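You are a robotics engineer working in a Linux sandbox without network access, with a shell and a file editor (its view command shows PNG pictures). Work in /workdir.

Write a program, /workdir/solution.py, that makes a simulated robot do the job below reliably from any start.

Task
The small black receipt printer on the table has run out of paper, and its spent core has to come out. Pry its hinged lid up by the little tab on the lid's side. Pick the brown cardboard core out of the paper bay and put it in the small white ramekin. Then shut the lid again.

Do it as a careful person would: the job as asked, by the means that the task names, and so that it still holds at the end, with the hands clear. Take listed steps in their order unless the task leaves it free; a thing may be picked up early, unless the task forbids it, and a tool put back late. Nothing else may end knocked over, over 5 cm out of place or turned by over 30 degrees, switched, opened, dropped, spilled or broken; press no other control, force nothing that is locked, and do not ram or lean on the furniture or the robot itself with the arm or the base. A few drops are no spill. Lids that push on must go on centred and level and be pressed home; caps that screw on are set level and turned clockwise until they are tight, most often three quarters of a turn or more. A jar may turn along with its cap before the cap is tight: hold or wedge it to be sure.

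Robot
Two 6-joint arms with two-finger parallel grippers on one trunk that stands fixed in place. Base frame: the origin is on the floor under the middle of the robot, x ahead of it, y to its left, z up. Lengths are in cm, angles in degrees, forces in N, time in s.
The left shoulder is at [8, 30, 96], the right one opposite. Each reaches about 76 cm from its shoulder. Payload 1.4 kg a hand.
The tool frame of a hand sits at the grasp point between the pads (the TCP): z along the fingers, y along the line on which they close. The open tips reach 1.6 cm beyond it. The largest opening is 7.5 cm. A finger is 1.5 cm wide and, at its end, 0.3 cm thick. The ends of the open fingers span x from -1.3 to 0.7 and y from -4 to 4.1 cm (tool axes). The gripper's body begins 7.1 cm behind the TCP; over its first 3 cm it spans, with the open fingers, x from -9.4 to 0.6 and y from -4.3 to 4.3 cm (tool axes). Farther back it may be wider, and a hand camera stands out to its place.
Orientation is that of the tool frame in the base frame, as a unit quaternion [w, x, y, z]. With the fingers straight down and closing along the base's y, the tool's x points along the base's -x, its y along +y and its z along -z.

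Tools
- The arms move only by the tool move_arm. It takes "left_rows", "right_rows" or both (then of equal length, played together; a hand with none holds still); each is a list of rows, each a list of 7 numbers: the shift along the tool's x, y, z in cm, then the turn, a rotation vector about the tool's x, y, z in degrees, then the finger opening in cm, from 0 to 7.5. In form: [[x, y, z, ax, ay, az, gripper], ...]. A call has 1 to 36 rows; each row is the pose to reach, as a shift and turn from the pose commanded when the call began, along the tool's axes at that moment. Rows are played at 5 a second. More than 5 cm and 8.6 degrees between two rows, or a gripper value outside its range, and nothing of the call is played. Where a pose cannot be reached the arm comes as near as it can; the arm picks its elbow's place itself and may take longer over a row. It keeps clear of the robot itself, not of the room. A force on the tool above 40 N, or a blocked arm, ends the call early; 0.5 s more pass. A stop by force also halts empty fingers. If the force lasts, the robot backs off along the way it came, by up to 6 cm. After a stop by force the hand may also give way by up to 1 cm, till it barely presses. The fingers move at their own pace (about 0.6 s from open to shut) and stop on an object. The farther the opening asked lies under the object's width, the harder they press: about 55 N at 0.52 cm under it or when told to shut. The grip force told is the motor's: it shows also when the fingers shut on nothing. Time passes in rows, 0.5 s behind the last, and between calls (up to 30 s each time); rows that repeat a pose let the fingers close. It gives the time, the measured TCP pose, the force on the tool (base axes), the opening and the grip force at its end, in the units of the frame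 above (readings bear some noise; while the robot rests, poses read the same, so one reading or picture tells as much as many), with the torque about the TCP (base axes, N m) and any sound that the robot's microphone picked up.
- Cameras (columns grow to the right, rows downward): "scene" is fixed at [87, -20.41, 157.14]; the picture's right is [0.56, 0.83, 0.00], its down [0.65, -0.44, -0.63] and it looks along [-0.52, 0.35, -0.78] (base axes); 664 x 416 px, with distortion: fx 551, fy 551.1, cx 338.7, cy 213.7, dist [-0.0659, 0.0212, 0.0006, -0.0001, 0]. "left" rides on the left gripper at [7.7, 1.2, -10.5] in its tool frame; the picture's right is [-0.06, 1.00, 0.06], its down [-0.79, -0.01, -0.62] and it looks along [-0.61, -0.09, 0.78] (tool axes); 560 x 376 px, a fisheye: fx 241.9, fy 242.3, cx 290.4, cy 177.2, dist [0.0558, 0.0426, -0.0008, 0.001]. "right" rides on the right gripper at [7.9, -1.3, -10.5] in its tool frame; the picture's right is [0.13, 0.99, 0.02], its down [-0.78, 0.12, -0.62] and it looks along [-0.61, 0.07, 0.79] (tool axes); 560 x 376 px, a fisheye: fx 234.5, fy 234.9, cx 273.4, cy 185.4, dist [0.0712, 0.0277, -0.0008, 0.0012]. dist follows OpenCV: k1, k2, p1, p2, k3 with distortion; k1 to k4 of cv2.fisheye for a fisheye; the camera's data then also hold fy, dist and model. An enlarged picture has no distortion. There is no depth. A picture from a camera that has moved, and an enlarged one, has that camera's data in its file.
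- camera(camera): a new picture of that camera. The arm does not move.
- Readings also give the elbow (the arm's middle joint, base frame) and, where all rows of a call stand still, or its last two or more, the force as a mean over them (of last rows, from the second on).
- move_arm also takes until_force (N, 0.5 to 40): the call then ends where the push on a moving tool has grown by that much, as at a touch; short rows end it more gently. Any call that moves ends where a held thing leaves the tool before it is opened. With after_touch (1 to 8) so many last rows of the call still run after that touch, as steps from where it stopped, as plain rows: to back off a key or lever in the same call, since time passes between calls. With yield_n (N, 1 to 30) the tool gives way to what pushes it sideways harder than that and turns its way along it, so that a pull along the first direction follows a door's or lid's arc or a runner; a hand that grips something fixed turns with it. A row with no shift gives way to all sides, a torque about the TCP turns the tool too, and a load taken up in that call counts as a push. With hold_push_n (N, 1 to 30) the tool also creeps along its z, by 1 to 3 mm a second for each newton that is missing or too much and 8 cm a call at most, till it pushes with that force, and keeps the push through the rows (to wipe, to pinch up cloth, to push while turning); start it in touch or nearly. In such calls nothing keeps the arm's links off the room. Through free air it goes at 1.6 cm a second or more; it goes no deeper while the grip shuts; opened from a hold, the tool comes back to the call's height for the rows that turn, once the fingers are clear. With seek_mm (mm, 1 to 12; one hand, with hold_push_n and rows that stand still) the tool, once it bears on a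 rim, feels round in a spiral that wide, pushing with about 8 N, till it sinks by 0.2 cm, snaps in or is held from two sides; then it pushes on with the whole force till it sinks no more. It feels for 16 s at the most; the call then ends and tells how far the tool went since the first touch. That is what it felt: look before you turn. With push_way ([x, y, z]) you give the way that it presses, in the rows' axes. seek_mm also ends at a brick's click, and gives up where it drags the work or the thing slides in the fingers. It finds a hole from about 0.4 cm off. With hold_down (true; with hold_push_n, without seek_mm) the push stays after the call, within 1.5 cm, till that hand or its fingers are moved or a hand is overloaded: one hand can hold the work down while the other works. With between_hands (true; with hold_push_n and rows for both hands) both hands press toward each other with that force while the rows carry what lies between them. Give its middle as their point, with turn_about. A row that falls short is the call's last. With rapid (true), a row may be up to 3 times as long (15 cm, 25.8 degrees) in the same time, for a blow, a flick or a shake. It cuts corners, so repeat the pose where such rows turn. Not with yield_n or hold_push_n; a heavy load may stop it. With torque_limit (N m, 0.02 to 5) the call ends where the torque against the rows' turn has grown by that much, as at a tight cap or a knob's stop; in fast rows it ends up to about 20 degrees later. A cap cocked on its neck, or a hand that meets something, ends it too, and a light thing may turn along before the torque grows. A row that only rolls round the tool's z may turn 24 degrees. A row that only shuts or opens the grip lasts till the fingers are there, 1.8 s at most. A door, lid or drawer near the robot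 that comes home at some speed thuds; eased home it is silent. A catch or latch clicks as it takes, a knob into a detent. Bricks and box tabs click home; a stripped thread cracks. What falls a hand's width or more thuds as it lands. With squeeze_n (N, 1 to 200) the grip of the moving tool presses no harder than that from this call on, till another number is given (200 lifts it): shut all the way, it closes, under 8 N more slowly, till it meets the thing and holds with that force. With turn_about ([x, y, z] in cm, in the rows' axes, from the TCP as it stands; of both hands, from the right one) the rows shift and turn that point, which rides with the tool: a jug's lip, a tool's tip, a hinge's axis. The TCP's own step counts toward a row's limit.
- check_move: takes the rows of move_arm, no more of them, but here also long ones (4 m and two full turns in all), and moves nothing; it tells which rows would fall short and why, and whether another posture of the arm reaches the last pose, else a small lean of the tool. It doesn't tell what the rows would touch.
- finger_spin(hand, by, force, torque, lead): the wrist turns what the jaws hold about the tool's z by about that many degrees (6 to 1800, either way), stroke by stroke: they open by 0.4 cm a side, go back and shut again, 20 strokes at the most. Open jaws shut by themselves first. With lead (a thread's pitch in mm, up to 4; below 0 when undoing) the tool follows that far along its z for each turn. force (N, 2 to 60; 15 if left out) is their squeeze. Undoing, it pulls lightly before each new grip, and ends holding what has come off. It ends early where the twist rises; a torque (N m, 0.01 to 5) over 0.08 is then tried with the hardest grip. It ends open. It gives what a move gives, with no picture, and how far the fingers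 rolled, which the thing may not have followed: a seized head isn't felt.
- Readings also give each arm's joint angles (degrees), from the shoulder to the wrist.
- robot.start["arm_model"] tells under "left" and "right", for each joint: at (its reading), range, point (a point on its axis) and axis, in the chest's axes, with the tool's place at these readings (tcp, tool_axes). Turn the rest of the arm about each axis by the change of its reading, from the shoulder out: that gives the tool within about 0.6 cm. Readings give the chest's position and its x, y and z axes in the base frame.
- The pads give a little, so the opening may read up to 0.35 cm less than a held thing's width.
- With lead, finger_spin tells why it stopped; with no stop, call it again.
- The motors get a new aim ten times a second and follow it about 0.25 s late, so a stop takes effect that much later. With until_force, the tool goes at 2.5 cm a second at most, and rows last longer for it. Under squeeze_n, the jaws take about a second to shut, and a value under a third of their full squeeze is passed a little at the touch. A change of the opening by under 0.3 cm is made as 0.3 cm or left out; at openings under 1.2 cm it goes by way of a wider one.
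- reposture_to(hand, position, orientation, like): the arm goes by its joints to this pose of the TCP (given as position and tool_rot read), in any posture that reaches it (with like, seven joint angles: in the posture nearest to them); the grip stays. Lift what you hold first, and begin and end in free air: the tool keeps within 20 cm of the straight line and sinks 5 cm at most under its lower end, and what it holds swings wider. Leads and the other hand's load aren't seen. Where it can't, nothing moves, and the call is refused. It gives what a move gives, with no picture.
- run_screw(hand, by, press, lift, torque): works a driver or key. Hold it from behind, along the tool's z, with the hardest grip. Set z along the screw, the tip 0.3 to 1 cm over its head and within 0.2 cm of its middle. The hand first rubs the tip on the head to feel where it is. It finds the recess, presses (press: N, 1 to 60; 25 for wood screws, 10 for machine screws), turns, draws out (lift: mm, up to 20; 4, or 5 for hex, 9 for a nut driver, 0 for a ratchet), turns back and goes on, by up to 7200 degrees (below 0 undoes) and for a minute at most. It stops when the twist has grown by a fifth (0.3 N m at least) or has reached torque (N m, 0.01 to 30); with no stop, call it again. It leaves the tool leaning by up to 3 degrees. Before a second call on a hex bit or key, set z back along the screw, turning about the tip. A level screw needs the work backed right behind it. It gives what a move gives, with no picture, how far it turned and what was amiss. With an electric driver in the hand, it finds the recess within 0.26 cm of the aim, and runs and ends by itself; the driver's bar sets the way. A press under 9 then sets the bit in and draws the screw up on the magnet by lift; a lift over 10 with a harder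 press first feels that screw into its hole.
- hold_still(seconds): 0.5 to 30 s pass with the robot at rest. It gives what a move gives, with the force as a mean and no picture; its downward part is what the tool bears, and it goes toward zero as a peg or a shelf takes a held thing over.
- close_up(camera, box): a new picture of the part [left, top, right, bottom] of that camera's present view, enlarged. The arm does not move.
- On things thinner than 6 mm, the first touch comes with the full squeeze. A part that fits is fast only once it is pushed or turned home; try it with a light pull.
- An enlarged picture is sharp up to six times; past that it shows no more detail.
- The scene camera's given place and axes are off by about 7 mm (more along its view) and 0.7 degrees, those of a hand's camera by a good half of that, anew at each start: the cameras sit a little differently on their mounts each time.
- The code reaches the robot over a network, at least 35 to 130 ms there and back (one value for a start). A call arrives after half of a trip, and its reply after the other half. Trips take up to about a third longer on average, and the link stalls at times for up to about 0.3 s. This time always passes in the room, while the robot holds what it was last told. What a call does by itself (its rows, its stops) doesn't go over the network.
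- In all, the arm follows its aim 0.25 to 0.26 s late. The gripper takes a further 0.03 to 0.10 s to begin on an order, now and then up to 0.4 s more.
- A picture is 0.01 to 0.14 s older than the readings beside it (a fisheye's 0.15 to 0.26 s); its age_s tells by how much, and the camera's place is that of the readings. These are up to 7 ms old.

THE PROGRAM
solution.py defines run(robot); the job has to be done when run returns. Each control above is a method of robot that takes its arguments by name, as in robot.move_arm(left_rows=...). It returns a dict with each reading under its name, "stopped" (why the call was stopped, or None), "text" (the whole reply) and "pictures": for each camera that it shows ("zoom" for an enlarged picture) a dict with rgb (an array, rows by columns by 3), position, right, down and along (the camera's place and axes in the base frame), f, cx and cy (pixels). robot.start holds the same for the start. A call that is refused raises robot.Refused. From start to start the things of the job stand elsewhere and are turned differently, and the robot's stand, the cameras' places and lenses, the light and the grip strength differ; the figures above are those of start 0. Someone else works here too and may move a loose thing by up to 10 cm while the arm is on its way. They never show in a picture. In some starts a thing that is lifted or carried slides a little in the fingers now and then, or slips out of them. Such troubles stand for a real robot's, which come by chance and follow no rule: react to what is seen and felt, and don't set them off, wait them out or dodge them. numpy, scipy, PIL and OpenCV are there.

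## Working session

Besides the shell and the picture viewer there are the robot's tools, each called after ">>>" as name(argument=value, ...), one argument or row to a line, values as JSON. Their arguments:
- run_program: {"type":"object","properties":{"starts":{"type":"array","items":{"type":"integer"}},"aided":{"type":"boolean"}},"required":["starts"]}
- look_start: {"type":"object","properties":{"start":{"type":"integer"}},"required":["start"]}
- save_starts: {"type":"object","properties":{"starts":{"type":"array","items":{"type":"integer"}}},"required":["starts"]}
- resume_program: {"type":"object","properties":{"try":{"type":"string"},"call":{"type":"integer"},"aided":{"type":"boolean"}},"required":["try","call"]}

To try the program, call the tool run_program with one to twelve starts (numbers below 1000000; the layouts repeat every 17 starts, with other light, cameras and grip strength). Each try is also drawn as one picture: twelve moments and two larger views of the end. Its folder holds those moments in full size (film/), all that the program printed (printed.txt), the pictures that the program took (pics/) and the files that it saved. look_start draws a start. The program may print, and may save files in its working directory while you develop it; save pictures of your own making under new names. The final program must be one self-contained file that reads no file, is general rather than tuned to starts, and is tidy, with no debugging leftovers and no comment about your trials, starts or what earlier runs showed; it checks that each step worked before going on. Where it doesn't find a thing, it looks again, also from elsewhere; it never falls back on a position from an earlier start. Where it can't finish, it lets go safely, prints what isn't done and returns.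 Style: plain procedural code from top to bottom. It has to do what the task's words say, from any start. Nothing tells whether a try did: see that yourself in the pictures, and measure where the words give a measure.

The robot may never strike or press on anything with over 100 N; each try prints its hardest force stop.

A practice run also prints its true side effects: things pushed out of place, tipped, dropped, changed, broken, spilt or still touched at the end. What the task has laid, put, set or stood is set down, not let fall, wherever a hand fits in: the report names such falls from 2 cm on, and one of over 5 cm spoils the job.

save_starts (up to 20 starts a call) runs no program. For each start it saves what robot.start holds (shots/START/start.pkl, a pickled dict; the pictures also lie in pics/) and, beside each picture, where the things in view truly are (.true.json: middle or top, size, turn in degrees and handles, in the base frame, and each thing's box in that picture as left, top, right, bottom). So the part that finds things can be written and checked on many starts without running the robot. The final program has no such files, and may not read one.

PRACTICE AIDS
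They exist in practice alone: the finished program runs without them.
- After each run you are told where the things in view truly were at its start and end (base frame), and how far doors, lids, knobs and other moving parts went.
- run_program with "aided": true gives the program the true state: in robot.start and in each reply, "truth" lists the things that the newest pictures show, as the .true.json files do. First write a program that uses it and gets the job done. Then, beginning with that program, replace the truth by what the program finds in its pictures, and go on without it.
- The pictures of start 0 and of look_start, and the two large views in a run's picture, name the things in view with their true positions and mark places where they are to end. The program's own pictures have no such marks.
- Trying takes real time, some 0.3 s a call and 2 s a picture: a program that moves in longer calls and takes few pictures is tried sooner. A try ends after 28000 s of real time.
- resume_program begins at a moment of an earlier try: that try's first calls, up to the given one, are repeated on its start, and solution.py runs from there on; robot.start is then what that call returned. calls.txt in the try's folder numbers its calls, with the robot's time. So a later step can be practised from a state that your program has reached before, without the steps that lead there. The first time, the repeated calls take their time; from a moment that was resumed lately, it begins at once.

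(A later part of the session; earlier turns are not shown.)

```bash
cd /workdir && cat src/d_things.py src/e_move.py
```

```text
# ---------------------------------------------------------------- the things
# The printer's state is x, y, z of its foot, its yaw and the lid's angle. Its own axes point right, back and up.
# The ramekin and the core are round; their state is x, y, z of the foot, the vector to the top, and the radius.

HINGE = np.array([0.0, 9.2, 10.25])
BLOCKS = np.array([[[-6.22, -9.0, 0.0], [6.22, -3.42, 11.68]],       # front block
                   [[-6.2, -3.07, 0.0], [6.2, 8.95, 10.15]],         # paper bay
                   [[-6.25, -2.73, 10.2], [6.25, 8.95, 11.8]],       # lid
                   [[-7.2, -2.0, 11.05], [-6.2, 1.0, 11.55]]])       # tab
ROUNDING = np.array([0.7, 0.1, 0.75, 0.2])
BAY = np.array([[-5.8, -2.7, 1.0], [5.8, 8.55, 30.0]])               # the hollow in the paper bay
LID_STOP = 95                                                        # the lid's widest angle
FLOOR = 0.5                                                          # of the ramekin, above its foot


def printer_frame(state, on_lid=False):
    """The pose of the printer's axes, or of the copy of them that swings with the lid."""
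    rotation = turn([0, 0, state[3]])
    swung = rotation @ turn([-state[4] * on_lid, 0, 0])
    return state[:3] + (rotation - swung) @ HINGE, swung


def on_printer(world, point, lid=0):
    """A point given in the printer's axes, swung about the hinge by the angle `lid`."""
    origin, axes = printer_frame(np.append(world["printer"]["state"][:4], lid), True)
    return origin + axes @ point


def block_edges():
    """Points along the edges of a cube from -1 to 1: place, direction and the two faces that meet there."""
    e = np.eye(3)
    return np.array([(a * e[k - 1] + b * e[k - 2] + t * e[k], e[k], a * e[k - 1], b * e[k - 2]) for k in range(3)
                     for a in (-1, 1) for b in (-1, 1) for t in np.linspace(-0.85, 0.85, 6)]).swapaxes(0, 1)


EDGES = block_edges()


def printer_outline(state, eye):
    """Points of the outline as seen from an eye, the ways along it and out of it, and which points count."""
    place, along, face_a, face_b = EDGES
    parts = []
    for k, ((low, high), rounding) in enumerate(zip(BLOCKS, ROUNDING)):
        origin, axes = printer_frame(state, k >= 2)
        points = (low + high) / 2 + place * ((high - low) / 2 - rounding)
        to_eye = (eye - origin) @ axes - points
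        normals = unit(face_a * np.abs(dot(to_eye, face_b))[:, None] + face_b * np.abs(dot(to_eye, face_a))[:, None])
        real = (dot(to_eye, face_a) * dot(to_eye, face_b) < 0) & (along @ (high - low) > 1)
        parts.append(((points + rounding * normals) @ axes.T + origin, along @ axes.T, normals @ axes.T, real))
    return [np.concatenate(column) for column in zip(*parts)]


def round_outline(thing, eye):
    """Like printer_outline, for a round, hollow thing: the inner and outer edge of its lip, its foot and its sides."""
    foot, rise, radius, taper = thing["state"][:3], thing["state"][3:6], thing["state"][6], thing["taper"]
    axis = unit(rise)
    height = (eye - foot) @ axis
    toward = eye - foot - height * axis
    limit = np.arccos(np.clip(radius * (taper + (1 - taper) * height / norm(rise)) / norm(toward), -1, 1))
    ring, line = np.linspace(-np.pi, np.pi, 24, endpoint=False), np.linspace(0.1, 0.9, thing["side points"])
    angle = np.concatenate([ring, ring, ring, limit + 0 * line, -limit + 0 * line])[:, None]
    level = np.concatenate([1 + 0 * ring, 1 + 0 * ring, 0 * ring, line, line])[:, None]
    inner = np.arange(len(angle))[:, None] < len(ring)
    out = np.cos(angle) * unit(toward) + np.sin(angle) * np.cross(axis, unit(toward))
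    points = foot + level * rise + (radius * (taper + (1 - taper) * level) - thing["lip"] * inner) * out
    facing, mouth = np.abs(ring) < limit, np.full(len(ring), height > norm(rise) + 0.15 * norm(toward))
    real = [mouth, mouth | (facing != (height > norm(rise))), facing != (height < 0), [limit > 0.3] * 2 * len(line)]
    return points, np.where(level % 1 > 0, axis, np.cross(axis, out)), np.where(inner, -out, out), np.concatenate(real)


def box_distance(points, low, high):
    beyond = np.maximum(low - points, points - high)
    return norm(np.maximum(beyond, 0)) + np.minimum(beyond.max(-1), 0)


def behind_printer(state, eye, points):
    """Which points the printer hides from an eye."""
    hidden = False
    for k, ((low, high), rounding) in enumerate(zip(BLOCKS, ROUNDING)):
        origin, axes = printer_frame(state, k >= 2)
        start, way = (eye - origin) @ axes, axes.T @ (points - eye).reshape(-1, 3).T + 1e-9
        a, b = (low + 0.4 * rounding - start)[:, None] / way, (high - 0.4 * rounding - start)[:, None] / way
        entry = np.minimum(a, b).max(0)
        hit = (entry > 0) & (entry < np.minimum(np.maximum(a, b).min(0), 1))
        if k == 1:
            hit[hit] = box_distance(start + (entry[hit] * way[:, hit]).T, *BAY) > 0
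        hidden |= hit
    return hidden.reshape(points.shape[:-1])


def outline(thing, eye):
    return round_outline(thing, eye) if "taper" in thing else printer_outline(thing["state"], eye)


def trace(world, view, thing, hidden_too=False):
    """The part of a thing's outline that a view can show: which points, where, and their normals in the picture."""
    eye = view["pose"][0]
    points, along, out, real = outline(thing, eye)
    chosen = np.flatnonzero(real)
    chosen = chosen[hidden_too | ~behind_printer(world["printer"]["state"], eye, points[chosen])]
    points = points[chosen]
    along, out = project(view, points + 0.01 * np.array([along[chosen], out[chosen]])) - project(view, points)
    return chosen, points, unit(out - unit(along) * dot(unit(along), out)[:, None])


def contrast(world, views, thing, blur, shifts=np.zeros((1, 3))):
    """How well the pictures' edges follow a thing's outline, from about 0 to 1, for each shift of the thing."""
    total, count = 0.0, 15.0 + 2 * len(views)
    for view in views:
        key = (blur, thing["tint"])
        if key not in view:
            soft = cv2.GaussianBlur(np.log(view["tone"]) @ np.float32(thing["tint"]), (0, 0), blur)
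            slope = np.dstack(np.gradient(soft)[::-1]) * blur
            view[key] = np.dstack([slope / (norm(slope)[..., None] + 0.03), 1 + 0 * soft]) * view["clear"][..., None]
        _, points, normals = trace(world, view, thing, thing is not world["printer"])
        if len(points):
            points = points + shifts[:, None]
            values = sample(view[key], project(view, points))
            if thing is not world["printer"]:
                values[behind_printer(world["printer"]["state"], view["pose"][0], points)] = 0
            x, y, clear = np.moveaxis(values, -1, 0)
            across, along = x * normals[:, 0] + y * normals[:, 1], x * normals[:, 1] - y * normals[:, 0]
            total += (np.maximum(-across, thing["glare"] * across) - np.abs(along)).sum(1)
            count += (0.5 + clear / 2).sum(1)
    return total / count + np.zeros(len(shifts))


def edge_misses(view, thing, eye, chosen, pixels, normals):
    return dot(project(view, outline(thing, eye)[0][chosen]) - pixels, normals)


def edge_term(world, view, thing, reach):
    """Pair the points of a thing's outline with the edges in a view within `reach` pixels, as a term for adjust."""
    chosen, points, normals = trace(world, view, thing)
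    steps = np.arange(-reach - 2, reach + 2.1, 0.5)
    spots = project(view, points)[:, None] + steps[:, None] * normals[:, None]
    profile = sum(sample(view["tone"], spots + k * normals[:, None, ::-1] * [1, -1]) for k in range(-2, 3)) ** 2
    slope = np.gradient(profile / (profile.mean(1, keepdims=True) + 1) @ thing["tint"], axis=1) / 2
    strength = np.maximum(-slope, thing["glare"] * slope)
    before, here, after = strength[:, :-2], strength[:, 1:-1], strength[:, 2:]
    merit = (here > before) * (here >= after) * np.sqrt(here) * np.exp(-(steps[1:-1] / reach) ** 2)
    best = np.arange(len(chosen)), merit.argmax(1)
    fine = 0.25 * (after - before)[best] / np.maximum((2 * here - before - after)[best], 1e-6)
    good = (merit[best] > 0.07) & (sample(view["clear"], spots).min(1) > 0.9)
    pixels = spots[:, 1:-1][best] + fine[:, None] * normals
    return edge_misses, (view, thing, view["pose"][0], chosen[good], pixels[good], normals[good])


# ---------------------------------------------------------------- planning

def room_to_things(world, arm, angles, gap, lid=None, touch=None):
    """The least room between an arm and the things, as a share of the room wanted, but not near a point of touch."""
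    centres, radii, wanted = arm_balls(arm, angles, gap)
    state = world["printer"]["state"].copy()
    if lid is not None:
        state[4] = lid
    distances = [centres[..., 2] - state[2]]
    for k, ((low, high), rounding) in enumerate(zip(BLOCKS, ROUNDING / 2)):
        origin, axes = printer_frame(state, k >= 2)
        local = (centres - origin) @ axes
        to_block = box_distance(local, low + rounding, high - rounding) - rounding
        to_wall = -box_distance(local, *BAY) if k == 1 else 0
        distances.append(np.where(to_wall > 0, np.hypot(np.maximum(to_block, 0), to_wall), to_block))
    for tube in (world["ramekin"]["state"], world["core"]["state"]):
        if tube is not None:
            axis, length = unit(tube[3:6]), norm(tube[3:6])
            level, aside = (centres - tube[:3]) @ axis, norm(np.cross(centres - tube[:3], axis))
            distances.append(np.hypot(aside - tube[6] + 0.3, level - np.clip(level, 0.3, length - 0.3)) - 0.3)
    share = (np.min(distances, 0) - radii) / wanted
    if touch is not None:
        share[norm(centres - touch[..., None, :]) < 2.3] = 9
    return share.min(-1)


def room_to_other_arm(world, arm, angles, gap):
    centres, radii, _ = arm_balls(arm, angles, gap)
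    other = other_arm(world, arm)
    room = np.full(len(angles), np.inf)
    for theirs, their_radii, _ in (arm_balls(other, a, other["gap"]) for a in [posture(other), *other["sweep"]]):
        between = cdist(centres.reshape(-1, 3), theirs) - their_radii
        room = np.minimum(room, (between.min(1).reshape(centres.shape[:2]) - radii).min(1))
    return (room - 2.5) / 2


def stage(point, tip, gap, lid=None, lift=0):
    """A place in the room for a point of the tool, with the finger opening, the lid's angle and the upward push."""
    return point, tip, gap, lid, lift


def plan(world, arm, rotations, costs, stages, sway=0.0):
    """The cost and the postures of the best way through some stages; from HOPELESS on it is of no use.

    The tool takes one of the rotations, each with its cost, and may turn by about `sway` from stage to stage.
    """
    changes = (3 - np.einsum("aij,bij->ab", rotations, rotations)) / np.radians(sway + 0.01) ** 2
    total, routes = costs + np.zeros(len(rotations)), np.zeros((len(rotations), 0, 6))
    low, high = limits(arm)
    for point, tip, gap, lid, lift in stages:
        point = np.broadcast_to(point, (len(rotations), 3))
        angles, merit = np.zeros((len(point), 6)), np.full(len(point), -1.0)
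        reached = (total + changes).min(1) < HOPELESS
        if reached.any():
            angles[reached], reached[reached] = solve(arm, (point - spin(rotations, tip))[reached], rotations[reached])
        if reached.any():
            near = angles[reached]
            rooms = [room_to_things(world, arm, near, gap, lid, point[reached])]
            for force in {0, lift / 2, lift}:
                command = near + strain(arm, near, tip, force * UP)
                rooms.append(room_to_other_arm(world, arm, command, gap))
                rooms.append(np.minimum(command - low, high - command).min(1) / 12)
            merit[reached] = np.min(rooms, 0)
        before = (total + changes).argmin(1)
        total = (total + changes).min(1) + np.clip(1.5 - merit, 0, 2.5) ** 2 + HOPELESS * (merit < 0.3)
        total[reached] += np.clip(doubt(arm, angles[reached]) / 3 - 2.7, 0, 5) / len(stages)
        total[reached] += np.maximum(abs(lift) - utmost(arm, angles[reached], tip), 0) / 8
        routes = np.concatenate([routes[before], angles[:, None]], 1)
    return total.min(), routes[total.argmin()]


def best_plan(plans, purpose):
    """The cheapest of some plans, without its cost."""
    best = min(plans, key=first)
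    if best[0] >= HOPELESS:
        raise GiveUp("no hand has room to " + purpose)
    return best[1:]


# ---------------------------------------------------------------- moving

PARK = np.array([-5.0, -12, 100, 60, 90, 0])
FRICTION = np.array([0.1, 0.55, 0.4, 0.3, 0.3, 0.25])       # a joint's lag behind its command


def take_reply(world, reply):
    world["reply"] = reply
    world["clicked"] |= "click" in reply["text"]
    for hand in HANDS:
        world[hand]["read"] = np.array(reply[hand + "_joint angles"])[JOINTS]


def reposture(world, arm, angles):
    """Go to a posture in free air. After that it is known exactly which pose is commanded."""
    command = angles - misreading(arm, angles)
    position, rotation = chain(dict(arm, base=0, trunk={"tilt": np.zeros(3)}), command)[:2]
    take_reply(world, world["robot"].reposture_to(
        hand=arm["hand"], position=position.tolist(), like=np.insert(command, 2, 0).tolist(),
        orientation=np.roll(Rotation.from_matrix(rotation).as_quat(), 1).tolist()))
    arm["command"], arm["unsure"] = command, False


def drive(world, arm, commands, gap=None, pace=3.0, dwell=0, **options):
    """Command a series of joint readings, at `pace` cm a row. False if the robot stopped or fell short."""
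    if gap is not None:
        arm["gap"] = float(gap)
    way, last = [], arm["command"]
    for command in commands:
        p, r = chain(arm, np.linspace(last, command, 9))[:2]
        swing = norm(turn_of(r[1:] @ np.swapaxes(r[:-1], 1, 2))).max()
        count = 8 * max(norm(np.diff(p, axis=0)).max() / pace, swing / min(7.5, 3 * pace))
        way += list(np.linspace(last, command, max(1, int(np.ceil(count))) + 1)[1:])
        last = command
    way += [last] * dwell
    for done in range(0, len(way), 20):
        part = np.array(way[done:done + 20])
        p0, r0 = chain(arm, arm["command"])[:2]
        p, r = chain(arm, part)[:2]
        rows = np.column_stack([(p - p0) @ r0, turn_of(r0.T @ r), np.full(len(part), arm["gap"])])
        reply = world["robot"].move_arm(**{arm["hand"] + "_rows": rows.tolist()}, **options)
        take_reply(world, reply)
        if reply["stopped"]:
            for halted in world["arms"]:
                halted["command"], halted["unsure"] = halted["read"], True
            return False
        arm["command"] = part[-1]
        if "out of reach" in reply["text"]:
            arm["unsure"] = True
            return False
    return True


def go(world, arm, postures, **options):
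    """Move through true postures, leading each joint by its friction."""
    postures = np.atleast_2d(postures)
    lead = FRICTION * np.tanh(np.diff(postures, axis=0, prepend=[posture(arm)]) / 0.3)
    return drive(world, arm, postures - misreading(arm, postures) + lead, **options)


def settle(world, arm, angles):
    """Move slowly to a true posture and work off what the joints fall short by. False if something is in the way."""
    free = go(world, arm, angles, pace=1)
    for corrections in itertools.count():
        miss = norm(chain(arm, angles)[0] - tool_point(arm, [0, 0, 0]))
        if corrections == 3 or not (free and 0.4 < miss < 1.5):
            note("settle", arm["hand"], miss, tool_point(arm, [0, 0, 0]) - chain(arm, angles)[0])
            return free and miss < 1.1
        free = drive(world, arm, [arm["command"] + 0.8 * (angles - posture(arm))])


def travel(world, arm, angles, gap=None, pace=4.0):
    """Go to a posture through free air, drawing back on the way as far as is needed."""
    start = posture(arm)
    widest = max(gap or 0, arm["gap"])
    routes = []
    for out, back in combine(*[(0, 0.15, 0.35, 0.6, 1)] * 2):
        route = np.array([start, start + out * (PARK - start), angles + back * (PARK - angles), angles])
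        way = np.linspace(route[:-1], route[1:], 11)[1:].reshape(-1, 6)
        room = min(room_to_things(world, arm, way, widest).min(), room_to_other_arm(world, arm, way, widest).min())
        routes.append((5 * min(room, 2) - out - back, route))
        if routes[0][0] == 10:
            break
    arrived = go(world, arm, max(routes, key=first)[1][1:], gap=gap, pace=pace, dwell=1)
    if arrived and arm["unsure"]:
        with contextlib.suppress(world["robot"].Refused):
            reposture(world, arm, angles)
    return arrived


def shifted(arm, angles, shift):
    position, rotation = chain(arm, angles)[:2]
    return solve(arm, position + shift, rotation, angles)[0]


def step_aside(world, arm, shift):
    return go(world, arm, shifted(arm, posture(arm), shift), pace=2)


def park(world, arm):
    for _ in range(3):
        if np.abs(posture(arm) - PARK).max() < 3 or travel(world, arm, PARK):
            return
    raise GiveUp("the " + arm["hand"] + " arm is blocked")


def push(world, arm, rest, tip, force):
    """Lean with a force on what a point of the tool touches at the readings `rest`."""
    beyond = strain(arm, rest + arm["offset"], tip, force)
    return drive(world, arm, [np.clip(rest + beyond + FRICTION * np.tanh(beyond / 0.5), *arm["range"])], pace=1.5)
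```

```bash
cd /workdir && cat src/f_find.py
```

```text
# ---------------------------------------------------------------- finding

SURVEY = [(-45, 36, 0, 38), (-12, 36, 35, 35), (-20, 48, -25, 31), (-30, 58, -85, 31),     # heading, dip, roll and
          (-24, 29, -90, 34), (-55, 37, -75, 32), (-63, 39, -15, 32)]                      # distance, left hand
FROM_SIDE = [(30, 35, 36), (0, 55, 32), (-20, 45, 42), (15, 70, 36)]      # outward swing, dip and distance
FROM_ABOVE = [(0, 65, 24), (25, 80, 26), (-20, 55, 34), (30, 45, 34)]
SIGHT = turn([0, -17, 0])               # its z is the way, in tool axes, that the fingers leave the camera free


def search(world, views, thing, states, shifts, blur, count=1):
    """The few best of some states of a thing, each tried with some shifts."""
    found = []
    for state in states:
        thing["state"] = np.array(state, float)
        scores = contrast(world, views, thing, blur, shifts)
        thing["state"][:3] += shifts[scores.argmax()]
        found.append((-scores.max(), thing["state"]))
    return [state for _, state in sorted(found, key=first)[:count]]


def fit(world, views, thing, states, spread, reaches=(8, 5, 3, 2), unknowns=()):
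    """Draw a thing's outline onto the nearest edges, from each of some states. Returns the best contrast and state."""
    found = []
    for state in states:
        thing["state"] = state.copy()
        for reach in reaches:
            terms = [edge_term(world, view, thing, reach) for view in views]
            adjust([(thing, "state", state, spread), *unknowns], terms, 1.5 * reach)
        found.append((contrast(world, views, thing, 1)[0], thing["state"]))
    return max(found, key=first)


def joint_play(views):
    """The little by which the joints stand off their readings in each view, as unknowns for adjust."""
    return [(view, "play", 0, [0.12, 0.1, 0.12, 0.12, 0.12, 0.2]) for view in views]


def calibrate(world, views, terms, scale, unknowns=()):
    """One step toward the arms' true offsets. An arm's base is set so that its tool reads right at the start."""
    unknowns = [*unknowns, (world["trunk"], "tilt", 0, [0.6, 1.2, 0.6]), *joint_play(views)]
    for arm in world["arms"]:
        base = arm["base"] + arm["tcp"] - chain(arm, arm["at"] + misreading(arm, arm["at"]))[0]
        unknowns += [(arm, "offset", 0, [0.3, 0.4, 0.3, 3, 3, 3]), (arm, "base", base, [0.15] * 3),
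                     (arm, "mount", 0, [0.05, 0.03, 0.07, 0.3, 0.3, 0.3])]
    adjust(unknowns, terms, scale)


def survey(world, target):
    """Pictures of the table around a point, from all sides that the hands reach."""
    views = []
    for arm in world["arms"]:
        side = SIDE[arm["hand"]]
        own = [look(world, arm)]
        for heading, dip, roll, distance in SURVEY:
            sight = aim([side * heading, dip, side * roll])
            rotation = sight @ SIGHT.T
            angles, reached = solve(arm, target - distance * sight[:, 2] - rotation @ arm["eye"], rotation)
            if reached:
                go(world, arm, angles, pace=4, dwell=1)
                own.append(look(world, arm))
        go(world, arm, PARK, pace=4)
        seat_camera(arm, own)
        views += own[1:]
    return views


def locate_printer(world, views, states, reach):
    """Look for the printer within reach of some states, and measure it and its lid's angle. True if it is seen."""
    printer = world["printer"]
    before = printer["state"]
    spread = [3, 3, 2 if before is None else 0.01, 9, 5]
    lids = np.arange(states[:, 4].min(), states[:, 4].max() + 1.5, 2)
    states = search(world, views, printer, states, grid(reach, 1.5), 4, 4)
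    score, state = fit(world, views, printer, states, spread, (14, 10, 7, 5, 3))
    for blur, count in ((2, 4), (1, 1)):
        states = search(world, views, printer, [(*state[:4], lid) for lid in lids], grid(blur - 1, 0.5), blur, count)
        score, state = fit(world, views, printer, states, spread, unknowns=joint_play(views))
    note("printer", score, state)
    printer["state"] = state if score > 0.23 - 0.0015 * len(views) else before
    return printer["state"] is not before


def locate_ramekin(world, views):
    """Look for the ramekin all over the table, but rather trust it to be where it was. True if it is seen."""
    ramekin, table = world["ramekin"], world["printer"]["state"][2]
    before = ramekin["state"]
    shape, spread = ((0, 0, 4.2, 4.05), 0.35) if before is None else (before[3:], 0.03)
    everywhere = [(x, y, table, *shape) for x, y in combine((30, 45, 60, 75), range(-30, 31, 15))]
    found = [(0.2, before)]
    for states, reach, trust in [(everywhere, 7.5, 0)] + [([before], 1.5, 0.06)] * (before is not None):
        states = search(world, views, ramekin, states, grid(reach, reach / 10), 2, 2)
        score, state = fit(world, views, ramekin, states, [2, 2, 0.01, 0.01, 0.01, spread, spread], (6, 4, 3, 2))
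        found.append((score + trust, state))
    ramekin["state"] = max(found, key=first)[1]
    note("ramekin", np.array([item[0] for item in found[1:]]), ramekin["state"])
    return ramekin["state"] is not before


def find_things(world):
    """Calibrate the arms and find the printer and the ramekin."""
    printer, views = world["printer"], []
    for arm in world["arms"]:
        reposture(world, arm, PARK)
    for target in ([56, 0, 83], [52, 15, 85], [52, -15, 85]):
        views += survey(world, np.array(target))
        matches = [(match_misses, pair) for pair in match_views(views)]
        for scale in (30, 10, 4, 2) if matches else ():
            calibrate(world, views, matches, scale)
        if locate_printer(world, views, combine((48, 64), (-26, -10, 6, 22), [75], range(-170, 0, 10), [0]), 7.5):
            for reach in (3, 2):
                edges = [edge_term(world, view, printer, reach) for view in views]
                calibrate(world, views, matches + edges, reach, [(printer, "state", printer["state"], [3] * 5)])
            if not locate_ramekin(world, views):
                inspect(world)
            return
    raise GiveUp("the printer is not to be seen")


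def look_at(world, arm, target, swing, dip, distance):
    """A free view of a point, from about that far round toward the arm's own side, that steep and that far."""
    heading = bearing(target - arm["points"][0]) - SIDE[arm["hand"]] * swing
    ways = combine(range(-60, 61, 15), range(25, 86, 10), (-70, -35, 0, 35, 70))
    sights = aim(ways + [heading, 0, 0])
    costs = (((ways - [0, dip, 0]) / [45, 20, 140]) ** 2).sum(1)
    costs += 9 * behind_printer(world["printer"]["state"], target, target - distance * sights[:, :, 2])
    cost, postures = plan(world, arm, sights @ SIGHT.T, costs, [stage(target, arm["eye"] + distance * SIGHT[:, 2], WIDE)])
    if cost < HOPELESS:
        travel(world, arm, postures[0], WIDE)
    view = look(world, arm)
    park(world, arm)
    return view


def relocate(world, views, other_lids=()):
    """Measure the printer and the ramekin anew, wherever they may have been moved. True if the printer is seen."""
    x, y, z, yaw, lid = world["printer"]["state"]
    seen = locate_printer(world, views, combine([x], [y], [z], yaw + np.arange(-30, 31, 10), [lid, *other_lids]), 10.5)
    locate_ramekin(world, views)
    return seen


def inspect(world):
    """Look at the printer from both sides, and from elsewhere till it is seen and the ramekin is known."""
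    views = []
    for vantage in FROM_SIDE:
        views += [look_at(world, arm, on_printer(world, [-3, 0, 13]), *vantage) for arm in world["arms"]]
        if relocate(world, views, np.linspace(0, LID_STOP, 6)) and world["ramekin"]["state"] is not None:
            return
    raise GiveUp("the printer or the ramekin is not to be seen")


def core_states(world, middle, elevations):
    """States of the core in all headings, with its middle over a point of the surface that it rests on."""
    length, radius = world["core"]["size"]
    axes = [UP] + [aim([heading, -elevation, 0])[:, 2] for elevation in elevations
                   for heading in range(0, 360 if elevation else 180, 15)]
    return [(*middle - length / 2 * axis * [1, 1, 0] + radius * norm(axis[:2]) * UP, *length * axis, radius)
            for axis in axes]


def locate_core(world, views, everywhere):
    """Look for the core standing in the bay or in the ramekin, or else any way up anywhere. True if it is found."""
    core, ramekin = world["core"], world["ramekin"]["state"][:3] + FLOOR * UP
    bay = on_printer(world, [0, 3, BAY[0, 2]])
    places = [(bay, 5, []), (ramekin, 2.5, [])]
    if everywhere:
        places = [(bay, 5, [0, 45, 68]), (ramekin, 2.5, [30, 50]), (on_printer(world, [0, -6, BLOCKS[0, 1, 2]]), 5, [0])]
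        places += [(on_printer(world, [x, y, 0]), 12, [0]) for x, y in combine((-32, -8, 16), (-16, 8))]
    found = []
    for middle, reach, elevations in places:
        state, = search(world, views, core, core_states(world, middle, elevations), grid(reach, 0.3 + reach / 30), 2.5)
        lean, rise, radius = 0.1 + 0.08 * norm(state[3:5]), 0.02 + 0.06 * state[5], 0.003 if everywhere else 0.1
        found.append(fit(world, views, core, [state], [1, 1, 0.05, lean, lean, rise, radius]))
    score, core["state"] = max(found, key=first)
    note("core", np.array([item[0] for item in found]), core["state"])
    if score < 0.26:
        core["state"] = None
    return core["state"] is not None


def find_core(world, target):
    """Look down at a point, from more and more places till the core is seen."""
    views = []
    for vantage in FROM_ABOVE:
        views += [look_at(world, arm, target, *vantage) for arm in world["arms"]]
        relocate(world, views)
        if locate_core(world, views, len(views) > 2):
            return
    raise GiveUp("the core is not to be seen")


def newly_doubted(thing):
    """Doubt a thing's place. False if that was doubted before, and a closer look has found it there all the same."""
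    doubted, thing["doubted"] = thing.get("doubted", np.inf), thing["state"][:3].copy()
    return norm(doubted - thing["doubted"]) > 0.7


def has_moved(world, arms, thing):
    """A quick look from some hands whether a thing has left its place."""
    shifts = grid(10, 0.5)
    scores = contrast(world, [look(world, arm) for arm in arms], thing, 2, shifts)
    note("moved?", scores[norm(shifts) < 1.2].max(), scores[norm(shifts) > 1.4].max(), shifts[scores.argmax()])
    return scores[norm(shifts) < 1.2].max() < max(0.1, 0.85 * scores.max()) and newly_doubted(thing)


def core_offset(world, arm):
    """How far off its known place, across the line of sight, a hand now sees the core. None if it seems gone."""
    view, core = look(world, arm), world["core"]
    shifts = grid(2, 0.1) @ aim_along(core["state"][:3] + core["state"][3:6] - view["pose"][0]).T
    scores = contrast(world, [view], core, 1.5, shifts) - 0.02 * norm(shifts)
    note("offset", scores.max(), shifts[scores.argmax()])
    if scores.max() > 0.1:
        return shifts[scores.argmax()]
    return None if newly_doubted(core) else np.zeros(3)
```

```bash
cd /workdir && cat src/g_job.py
```

```text
# ---------------------------------------------------------------- opening the lid

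HOOK = np.array([0.5, 3.78, 1.45])       # the corner of an open finger that goes under the tab
TIPS = np.array([0.3, 0.0, 1.6])         # the fingertips of a nearly shut hand
GRIP = np.array([-0.2, 0.0, 0.95])       # where the core's axis passes between the pads
NARROW = 1.5                             # finger opening for pressing
AROUND = 4.0                             # finger opening round the core
CARRY = 13                               # height of the carried core above the table
HARDEST = 26                             # N, for prying and pressing


def pressing_ways(arm, point):
    """Tool rotations for leaning on a point from above, with their costs."""
    ways = combine(range(-45, 46, 15), range(25, 86, 10), range(-90, 91, 45))
    return aim(ways + [bearing(point - arm["points"][0]), 0, 0]), (((ways - [0, 75, 0]) / [90, 40, 200]) ** 2).sum(1)


def plan_prying(world):
    """Postures of the left hand beside and under the tab, and of the right hand above and on the front block."""
    left, right = world["arms"]
    ways = combine(range(15, 86, 5), range(0, 26, 5), [-90])
    stages = [stage(on_printer(world, [-10, -2.5, 9.9]), HOOK, WIDE),
              stage(on_printer(world, [-6.3, -0.3, 9.9]), HOOK, WIDE, lift=HARDEST)]
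    costs = (((ways - [45, 0, -90]) / 30) ** 2).sum(1)
    prying, = best_plan([plan(world, left, aim(ways + [world["printer"]["state"][3], 0, 0]), costs, stages)],
                        "reach the tab")
    left["sweep"] = prying[1] + np.linspace(0, strain(left, prying[1], HOOK, HARDEST * UP), 5)
    plans = []
    for x, cost in ((-3, 0), (-1.5, 0.7), (0.5, 2)):
        spot = on_printer(world, [x, -6.2, BLOCKS[0, 1, 2] + 0.7])
        stages = [stage(spot + 4 * UP, TIPS, NARROW), stage(spot, TIPS, NARROW, 15),
                  stage(spot, TIPS, NARROW, 40, -HARDEST)]
        rotations, costs = pressing_ways(right, spot)
        plans.append(plan(world, right, rotations, costs + cost, stages))
    left["sweep"] = []
    holding, = best_plan(plans, "hold the printer down")
    return prying, holding


def force_catch(world, inward):
    """Hold the printer down with the right hand and lift the tab with the left, harder and harder, till it gives."""
    left, right = world["arms"]
    holder_rest, hold = right["read"], min(utmost(right, posture(right), TIPS), HARDEST)
    push(world, right, holder_rest, TIPS, -4 * UP)
    step_aside(world, left, 0.9 * UP)
    rest, level, held = left["read"], tool_point(left, HOOK)[2], False
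    for force in range(2, HARDEST + 1, 2):
        if not held and tool_point(right, TIPS)[2] > level - 1:
            push(world, right, holder_rest, TIPS, -hold * UP)
        if tool_point(right, TIPS)[2] < level - 1 or tool_point(left, HOOK)[2] > level + 3:
            break
        held = push(world, left, rest, HOOK, force * UP + inward)
        world["catch"] = force
        note("pry", force, (tool_point(left, HOOK) - on_printer(world, [0, 0, 0])) @ printer_frame(world["printer"]["state"])[1])
    note("pried", world["catch"], hold, tool_point(left, HOOK)[2] - level, tool_point(right, TIPS)[2] - level)
    if tool_point(left, HOOK)[2] < level + 3:
        drive(world, left, [rest], pace=2)
    step_aside(world, left, -5 * inward)
    drive(world, right, [holder_rest], pace=2)


def pry_lid(world):
    """Free the lid from its catch."""
    left, right = world["arms"]
    prying, holding = plan_prying(world)
    if not (travel(world, left, prying[0], WIDE) and travel(world, right, holding[0], NARROW)):
        return
    if has_moved(world, world["arms"], world["printer"]):
        return
    if settle(world, left, prying[1]) and settle(world, right, holding[1]):
        force_catch(world, printer_frame(world["printer"]["state"])[1][:, 0])
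    else:
        go(world, left, prying[0], pace=1)
    go(world, right, holding[0])


def plan_swinging(world):
    """Postures of the left hand beside and under the tab, along the lid's arc and away from it."""
    yaw, lid = world["printer"]["state"][3:]
    ways = combine(range(20, 111, 5), range(-20, 21, 10), (-90, -75))
    path = [(-9.5, 9.8, lid), (-6.4, 9.8, lid), *[(-6.4, 10.9, a) for a in np.linspace(lid, 91, 6)], (-10, 8, 91)]
    stages = [stage(on_printer(world, [x, -0.5, z], angle), HOOK, WIDE, angle) for x, z, angle in path]
    costs = (((ways - [50, 0, -90]) / [40, 25, 40]) ** 2).sum(1)
    return best_plan([plan(world, world["left"], aim(ways + [yaw, 0, 0]), costs, stages, 25)], "swing the lid up")[0]


def swing_lid(world):
    """Bring the freed lid upright by its tab."""
    arm, postures = world["left"], plan_swinging(world)
    if travel(world, arm, postures[0], WIDE) and not has_moved(world, [world["right"]], world["printer"]):
        go(world, arm, postures[2:] if settle(world, arm, postures[1]) else postures[0], pace=1)


def clear_hands(world):
    for arm in world["arms"]:
        park(world, arm)


def open_lid(world):
    for attempt in range(8):
        lid = world["printer"]["state"][4]
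        if lid > 84 - attempt:
            return
        if lid < 10:
            pry_lid(world)
        else:
            swing_lid(world)
        clear_hands(world)
        inspect(world)
    raise GiveUp("the lid does not come up")


# ---------------------------------------------------------------- moving the core

def ways_round(axis, slant, skew=0):
    """Tool rotations all round the core's axis, with the fingers at a slant to it and closing across it, or askew."""
    rounds = turn(combine([0], [0], range(0, 360, 8))) @ turn([skew, 0, 0]) @ aim([0, 90 - slant, 0])
    return aim_along(axis) @ rounds


def descent(world, arm, points, high, above):
    """Stages that bring the grip down to a point.

    Higher up the arm reaches less far, so they curve toward it, but in the bay they keep off the walls.
    """
    back = unit((arm["points"][0] - points) * [1, 1, 0])
    origin, axes = printer_frame(world["printer"]["state"])
    way = (np.array([points + rise * UP + rise ** 2 / 40 * back for rise in (high, above, 0)]) - origin) @ axes
    if box_distance(way[-1], *BAY).max() < 0:
        way = np.clip(way, np.minimum(BAY[0] + 2.7, way[-1]), np.maximum(BAY[1] - 2.7, way[-1]))
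    return [stage(point, GRIP, AROUND) for point in origin + way @ axes.T]


def plan_setting(world, arm, slant, grip_height):
    """Postures high above, just above and in the ramekin. The core is to stand, or else to lean on the rim."""
    length, radius = world["core"]["size"]
    floor = world["ramekin"]["state"][:3] + FLOOR * UP
    best = HOPELESS, None
    for elevation, cost in ((90, 0), (85, 1), (80, 2.5), (70, 4), (55, 5), (40, 6)):
        if cost < best[0]:
            axes = aim(combine(range(0, 360, 45) if elevation < 90 else [0], [-elevation], [0]))[:, :, 2]
            rotations = np.concatenate([ways_round(unit(axis), slant) for axis in axes])
            feet = floor - length / 2 * axes * [1, 1, 0] + radius * norm(axes[0, :2]) * UP
            points = np.repeat(feet + grip_height * axes, len(rotations) // len(axes), 0)
            stages = descent(world, arm, points, CARRY - FLOOR, 5.5)
            best = min(best, plan(world, arm, rotations, cost, stages), key=first)
    return best


def core_balls(world, slant, grip_height):
    """Balls that cover the held core, in tool axes."""
    length, radius = world["core"]["size"]
    axis = UP @ aim([0, 90 - slant, 0])
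    return [(*GRIP + (level - grip_height) * axis, radius, 0.5) for level in np.linspace(radius, length - radius, 6)]


def plan_taking(world):
    """The hand and the grip that do best both for taking the core and for setting it down, and the postures."""
    state, length = world["core"]["state"], world["core"]["size"][0]
    ends, slants, depths = [(state[:3], unit(state[3:6]))], (35, 40, 45, 28, 20, 10, 0, 49), (2.8, 2.3, 1.8, 1.2)
    if state[5] < 0.8 * length:
        ends.append((state[:3] + state[3:6], -unit(state[3:6])))
        slants, depths = range(-105, 106, 15), (length / 2, 1.8)
    high = max(world["printer"]["state"][2] + CARRY - state[2], 9)
    plans = [(HOPELESS,)]
    for skew, depth, slant, (foot, axis), arm in itertools.product((0, -20, 20), depths, slants, ends, world["arms"]):
        rotations, cost = ways_round(axis, slant, skew), abs(skew) / 10 + np.interp(depth, [1.2, 1.8, 2.8], [4, 1.2, 0])
        rotations = rotations[(rotations[:, 2, 2] < -0.6) & (np.abs(rotations[:, 2, 1]) < 0.4)]
        if len(rotations) and cost < plans[-1][0]:
            stages = descent(world, arm, foot + (length - depth) * axis, high, 8.5)
            cost, postures = plan(world, arm, rotations, cost, stages)
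            if cost < plans[-1][0]:
                cost += plan_setting(world, arm, slant, length - depth)[0]
            if cost < plans[-1][0]:
                plans.append((cost, arm, slant, length - depth, postures))
    return best_plan(plans, "take the core")


def holds_core(world, arm):
    return arm["gap"] == 0 and world["reply"][arm["hand"] + "_finger_gap"] > 1.2


def release(world, arm, postures):
    """Lower the core through the postures of a descent till it rests, open the fingers and draw back."""
    high, above, below = postures
    go(world, arm, above, pace=1.5)
    settle(world, arm, below)
    note("set", tool_point(arm, GRIP) - chain(arm, below)[0] - chain(arm, below)[1] @ GRIP)
    push(world, arm, arm["read"], GRIP, -0.7 * UP)
    note("rest", tool_point(arm, GRIP) - chain(arm, below)[0] - chain(arm, below)[1] @ GRIP)
    drive(world, arm, [arm["read"]], gap=AROUND, dwell=3)
    arm["load"] = []
    go(world, arm, [above, high], pace=1.5)


def set_core_down(world, arm, slant, grip_height):
    """Carry the core to the ramekin, looking whether that is still there, and set it on its floor."""
    for _ in range(4):
        postures, = best_plan([plan_setting(world, arm, slant, grip_height)], "set the core down")
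        arrived = travel(world, arm, postures[0], pace=2) and holds_core(world, arm) and settle(world, arm, postures[1])
        if not holds_core(world, arm):
            return
        if arrived and not has_moved(world, world["arms"], world["ramekin"]):
            release(world, arm, postures)
            return
        go(world, arm, postures[0], pace=2, dwell=1)
        views = [look(world, arm)]
        for vantage in FROM_SIDE[::-1]:
            views.append(look_at(world, other_arm(world, arm), world["ramekin"]["state"][:3] + 4 * UP, *vantage))
            if locate_ramekin(world, views):
                break
    raise GiveUp("the ramekin cannot be reached")


def carry_core(world):
    """Take the core and bring it to the ramekin. Returns where it is likely to be after that."""
    core = world["core"]
    top = core["state"][:3] + core["state"][3:6]
    arm, slant, grip_height, postures = plan_taking(world)
    note("take", arm["hand"], slant, core["size"][0] - grip_height, postures[2], doubt(arm, postures))
    arrived = travel(world, arm, postures[0], AROUND) and settle(world, arm, postures[1])
    offset = core_offset(world, arm) if arrived else None
    if offset is not None:
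        postures = arm["taken at"] = shifted(arm, postures, offset)
        if go(world, arm, postures[1], pace=1) and settle(world, arm, postures[2]):
            drive(world, arm, [arm["command"]], gap=0, dwell=6, squeeze_n=8)
            note("grip", world["reply"][arm["hand"] + "_finger_gap"], world["reply"][arm["hand"] + "_finger_force"])
    if not holds_core(world, arm):
        drive(world, arm, [arm["command"]], gap=AROUND, dwell=2)
        go(world, arm, postures[1::-1], pace=1.5)
        return top
    core["state"], arm["load"] = None, core_balls(world, slant, grip_height)
    go(world, arm, postures[1::-1], pace=1.5)
    if holds_core(world, arm):
        set_core_down(world, arm, slant, grip_height)
    arm["load"] = []
    return np.append(tool_point(arm, GRIP)[:2], top[2])


def core_in_ramekin(world):
    core, ramekin = world["core"]["state"], world["ramekin"]["state"]
    lowest = core[2] + min(core[5], 0)
    return norm(core[:2] + core[3:5] / 2 - ramekin[:2]) < ramekin[6] - 1 and lowest < ramekin[2] + ramekin[5] - 1


def move_core(world):
    core = world["core"]
    find_core(world, on_printer(world, [0, 3, 10.5]))
    core["size"] = norm(core["state"][3:6]), core["state"][6]
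    for _ in range(6):
        place = carry_core(world)
        clear_hands(world)
        find_core(world, place)
        if core_in_ramekin(world):
            return
    raise GiveUp("the core does not get into the ramekin")


# ---------------------------------------------------------------- shutting the lid

def plan_shutting(world):
    """Postures that hook the fingers over the lid's free edge, draw it down and end on top of it, and their arm."""
    lid = min(world["printer"]["state"][4] + 4, LID_STOP)
    ways = combine(range(-30, 31, 15), range(15, 71, 5), (-25, 0, 25))
    costs = (((ways - [0, 60, 0]) / [90, 25, 40]) ** 2).sum(1)
    plans = []
    for arm in world["arms"]:
        spot = [-2.5 * SIDE[arm["hand"]], -0.8, 11.9]
        arc = [on_printer(world, spot, angle) for angle in np.linspace(lid + 8, 0, 2 + int(lid / 18))]
        stages = [stage(arc[0] + 3.5 * UP, TIPS, NARROW)] + [stage(point, TIPS, NARROW, 0) for point in arc[:-1]]
        stages.append(stage(arc[-1], TIPS, NARROW, 0, -HARDEST))
        plans.append((*plan(world, arm, aim(ways + [bearing(arc[0] - arm["points"][0]), 0, 0]), costs, stages, 25), arm))
    return best_plan(plans, "shut the lid")


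def press_lid(world, arm, hardest):
    """Lean on the lowered lid, harder and harder, till its catch clicks."""
    rest = arm["command"]
    for force in (4, *np.linspace(min(world["catch"] + 2, hardest - 6), hardest, 4)):
        pushed = push(world, arm, rest, TIPS, -force * UP)
        note("down", force, tool_point(arm, TIPS) - on_printer(world, [0, 0, 0]))
        if world["clicked"] or not pushed or abs((tool_point(arm, TIPS) - on_printer(world, BLOCKS[2, 1]))[2]) > 2:
            break
    drive(world, arm, [rest], pace=2)


def shut_lid(world):
    world["clicked"] = False
    for attempt in range(6):
        postures, arm = plan_shutting(world)
        note("shut", arm["hand"], postures[1], postures[-1], doubt(arm, postures))
        if travel(world, arm, postures[0], NARROW) and not has_moved(world, [other_arm(world, arm)], world["printer"]):
            if go(world, arm, postures[1:], pace=1):
                press_lid(world, arm, HARDEST + 2 * attempt)
            step_aside(world, arm, 5 * UP)
        clear_hands(world)
        inspect(world)
        if world["printer"]["state"][4] < (10 if world["clicked"] else 1.2 if attempt > 1 else -np.inf):
            return
    raise GiveUp("the lid does not stay shut")


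# ---------------------------------------------------------------- the job

def make_world(robot):
    """All that is known of the robot and the things. tint weighs the colours so that a thing stands out."""
    trunk = {"tilt": np.zeros(3)}
    world = {hand: read_arm(robot.start, hand, trunk) for hand in HANDS}
    world.update(robot=robot, reply=robot.start, trunk=trunk, arms=[world[hand] for hand in HANDS], catch=12, clicked=False,
                 printer={"state": None, "tint": (-0.33, -0.33, -0.33), "glare": 0.8},
                 ramekin={"state": None, "tint": (0.33, 0.33, 0.33), "glare": 0.3, "taper": 0.9, "lip": 0.4, "side points": 4},
                 core={"state": None, "tint": (1.3, 0, -0.8), "glare": 0, "taper": 1, "lip": 0.48, "size": (7.7, 1.1), "side points": 16})
    return world


def let_go(world):
    """Put the core back where it was taken, if a hand still holds it, and draw both hands clear."""
    for arm in world["arms"]:
        with contextlib.suppress(GiveUp, world["robot"].Refused):
            if holds_core(world, arm):
                travel(world, arm, arm["taken at"][0], pace=2)
                release(world, arm, arm["taken at"])
            if world["printer"]["state"] is not None:
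                park(world, arm)


def run(robot):
    world = make_world(robot)
    steps = [(find_things, "find the printer and the ramekin"), (open_lid, "open the lid"),
             (move_core, "put the core in the ramekin"), (shut_lid, "shut the lid")]
    for number, (step, _) in enumerate(steps):
        try:
            step(world)
        except (GiveUp, robot.Refused) as trouble:
            let_go(world)
            print(f"Stopped: {trouble}. Not done: " + ", ".join(words for _, words in steps[number:]) + ".")
            return
    print("Done: the core is in the ramekin and the lid is shut.")
```

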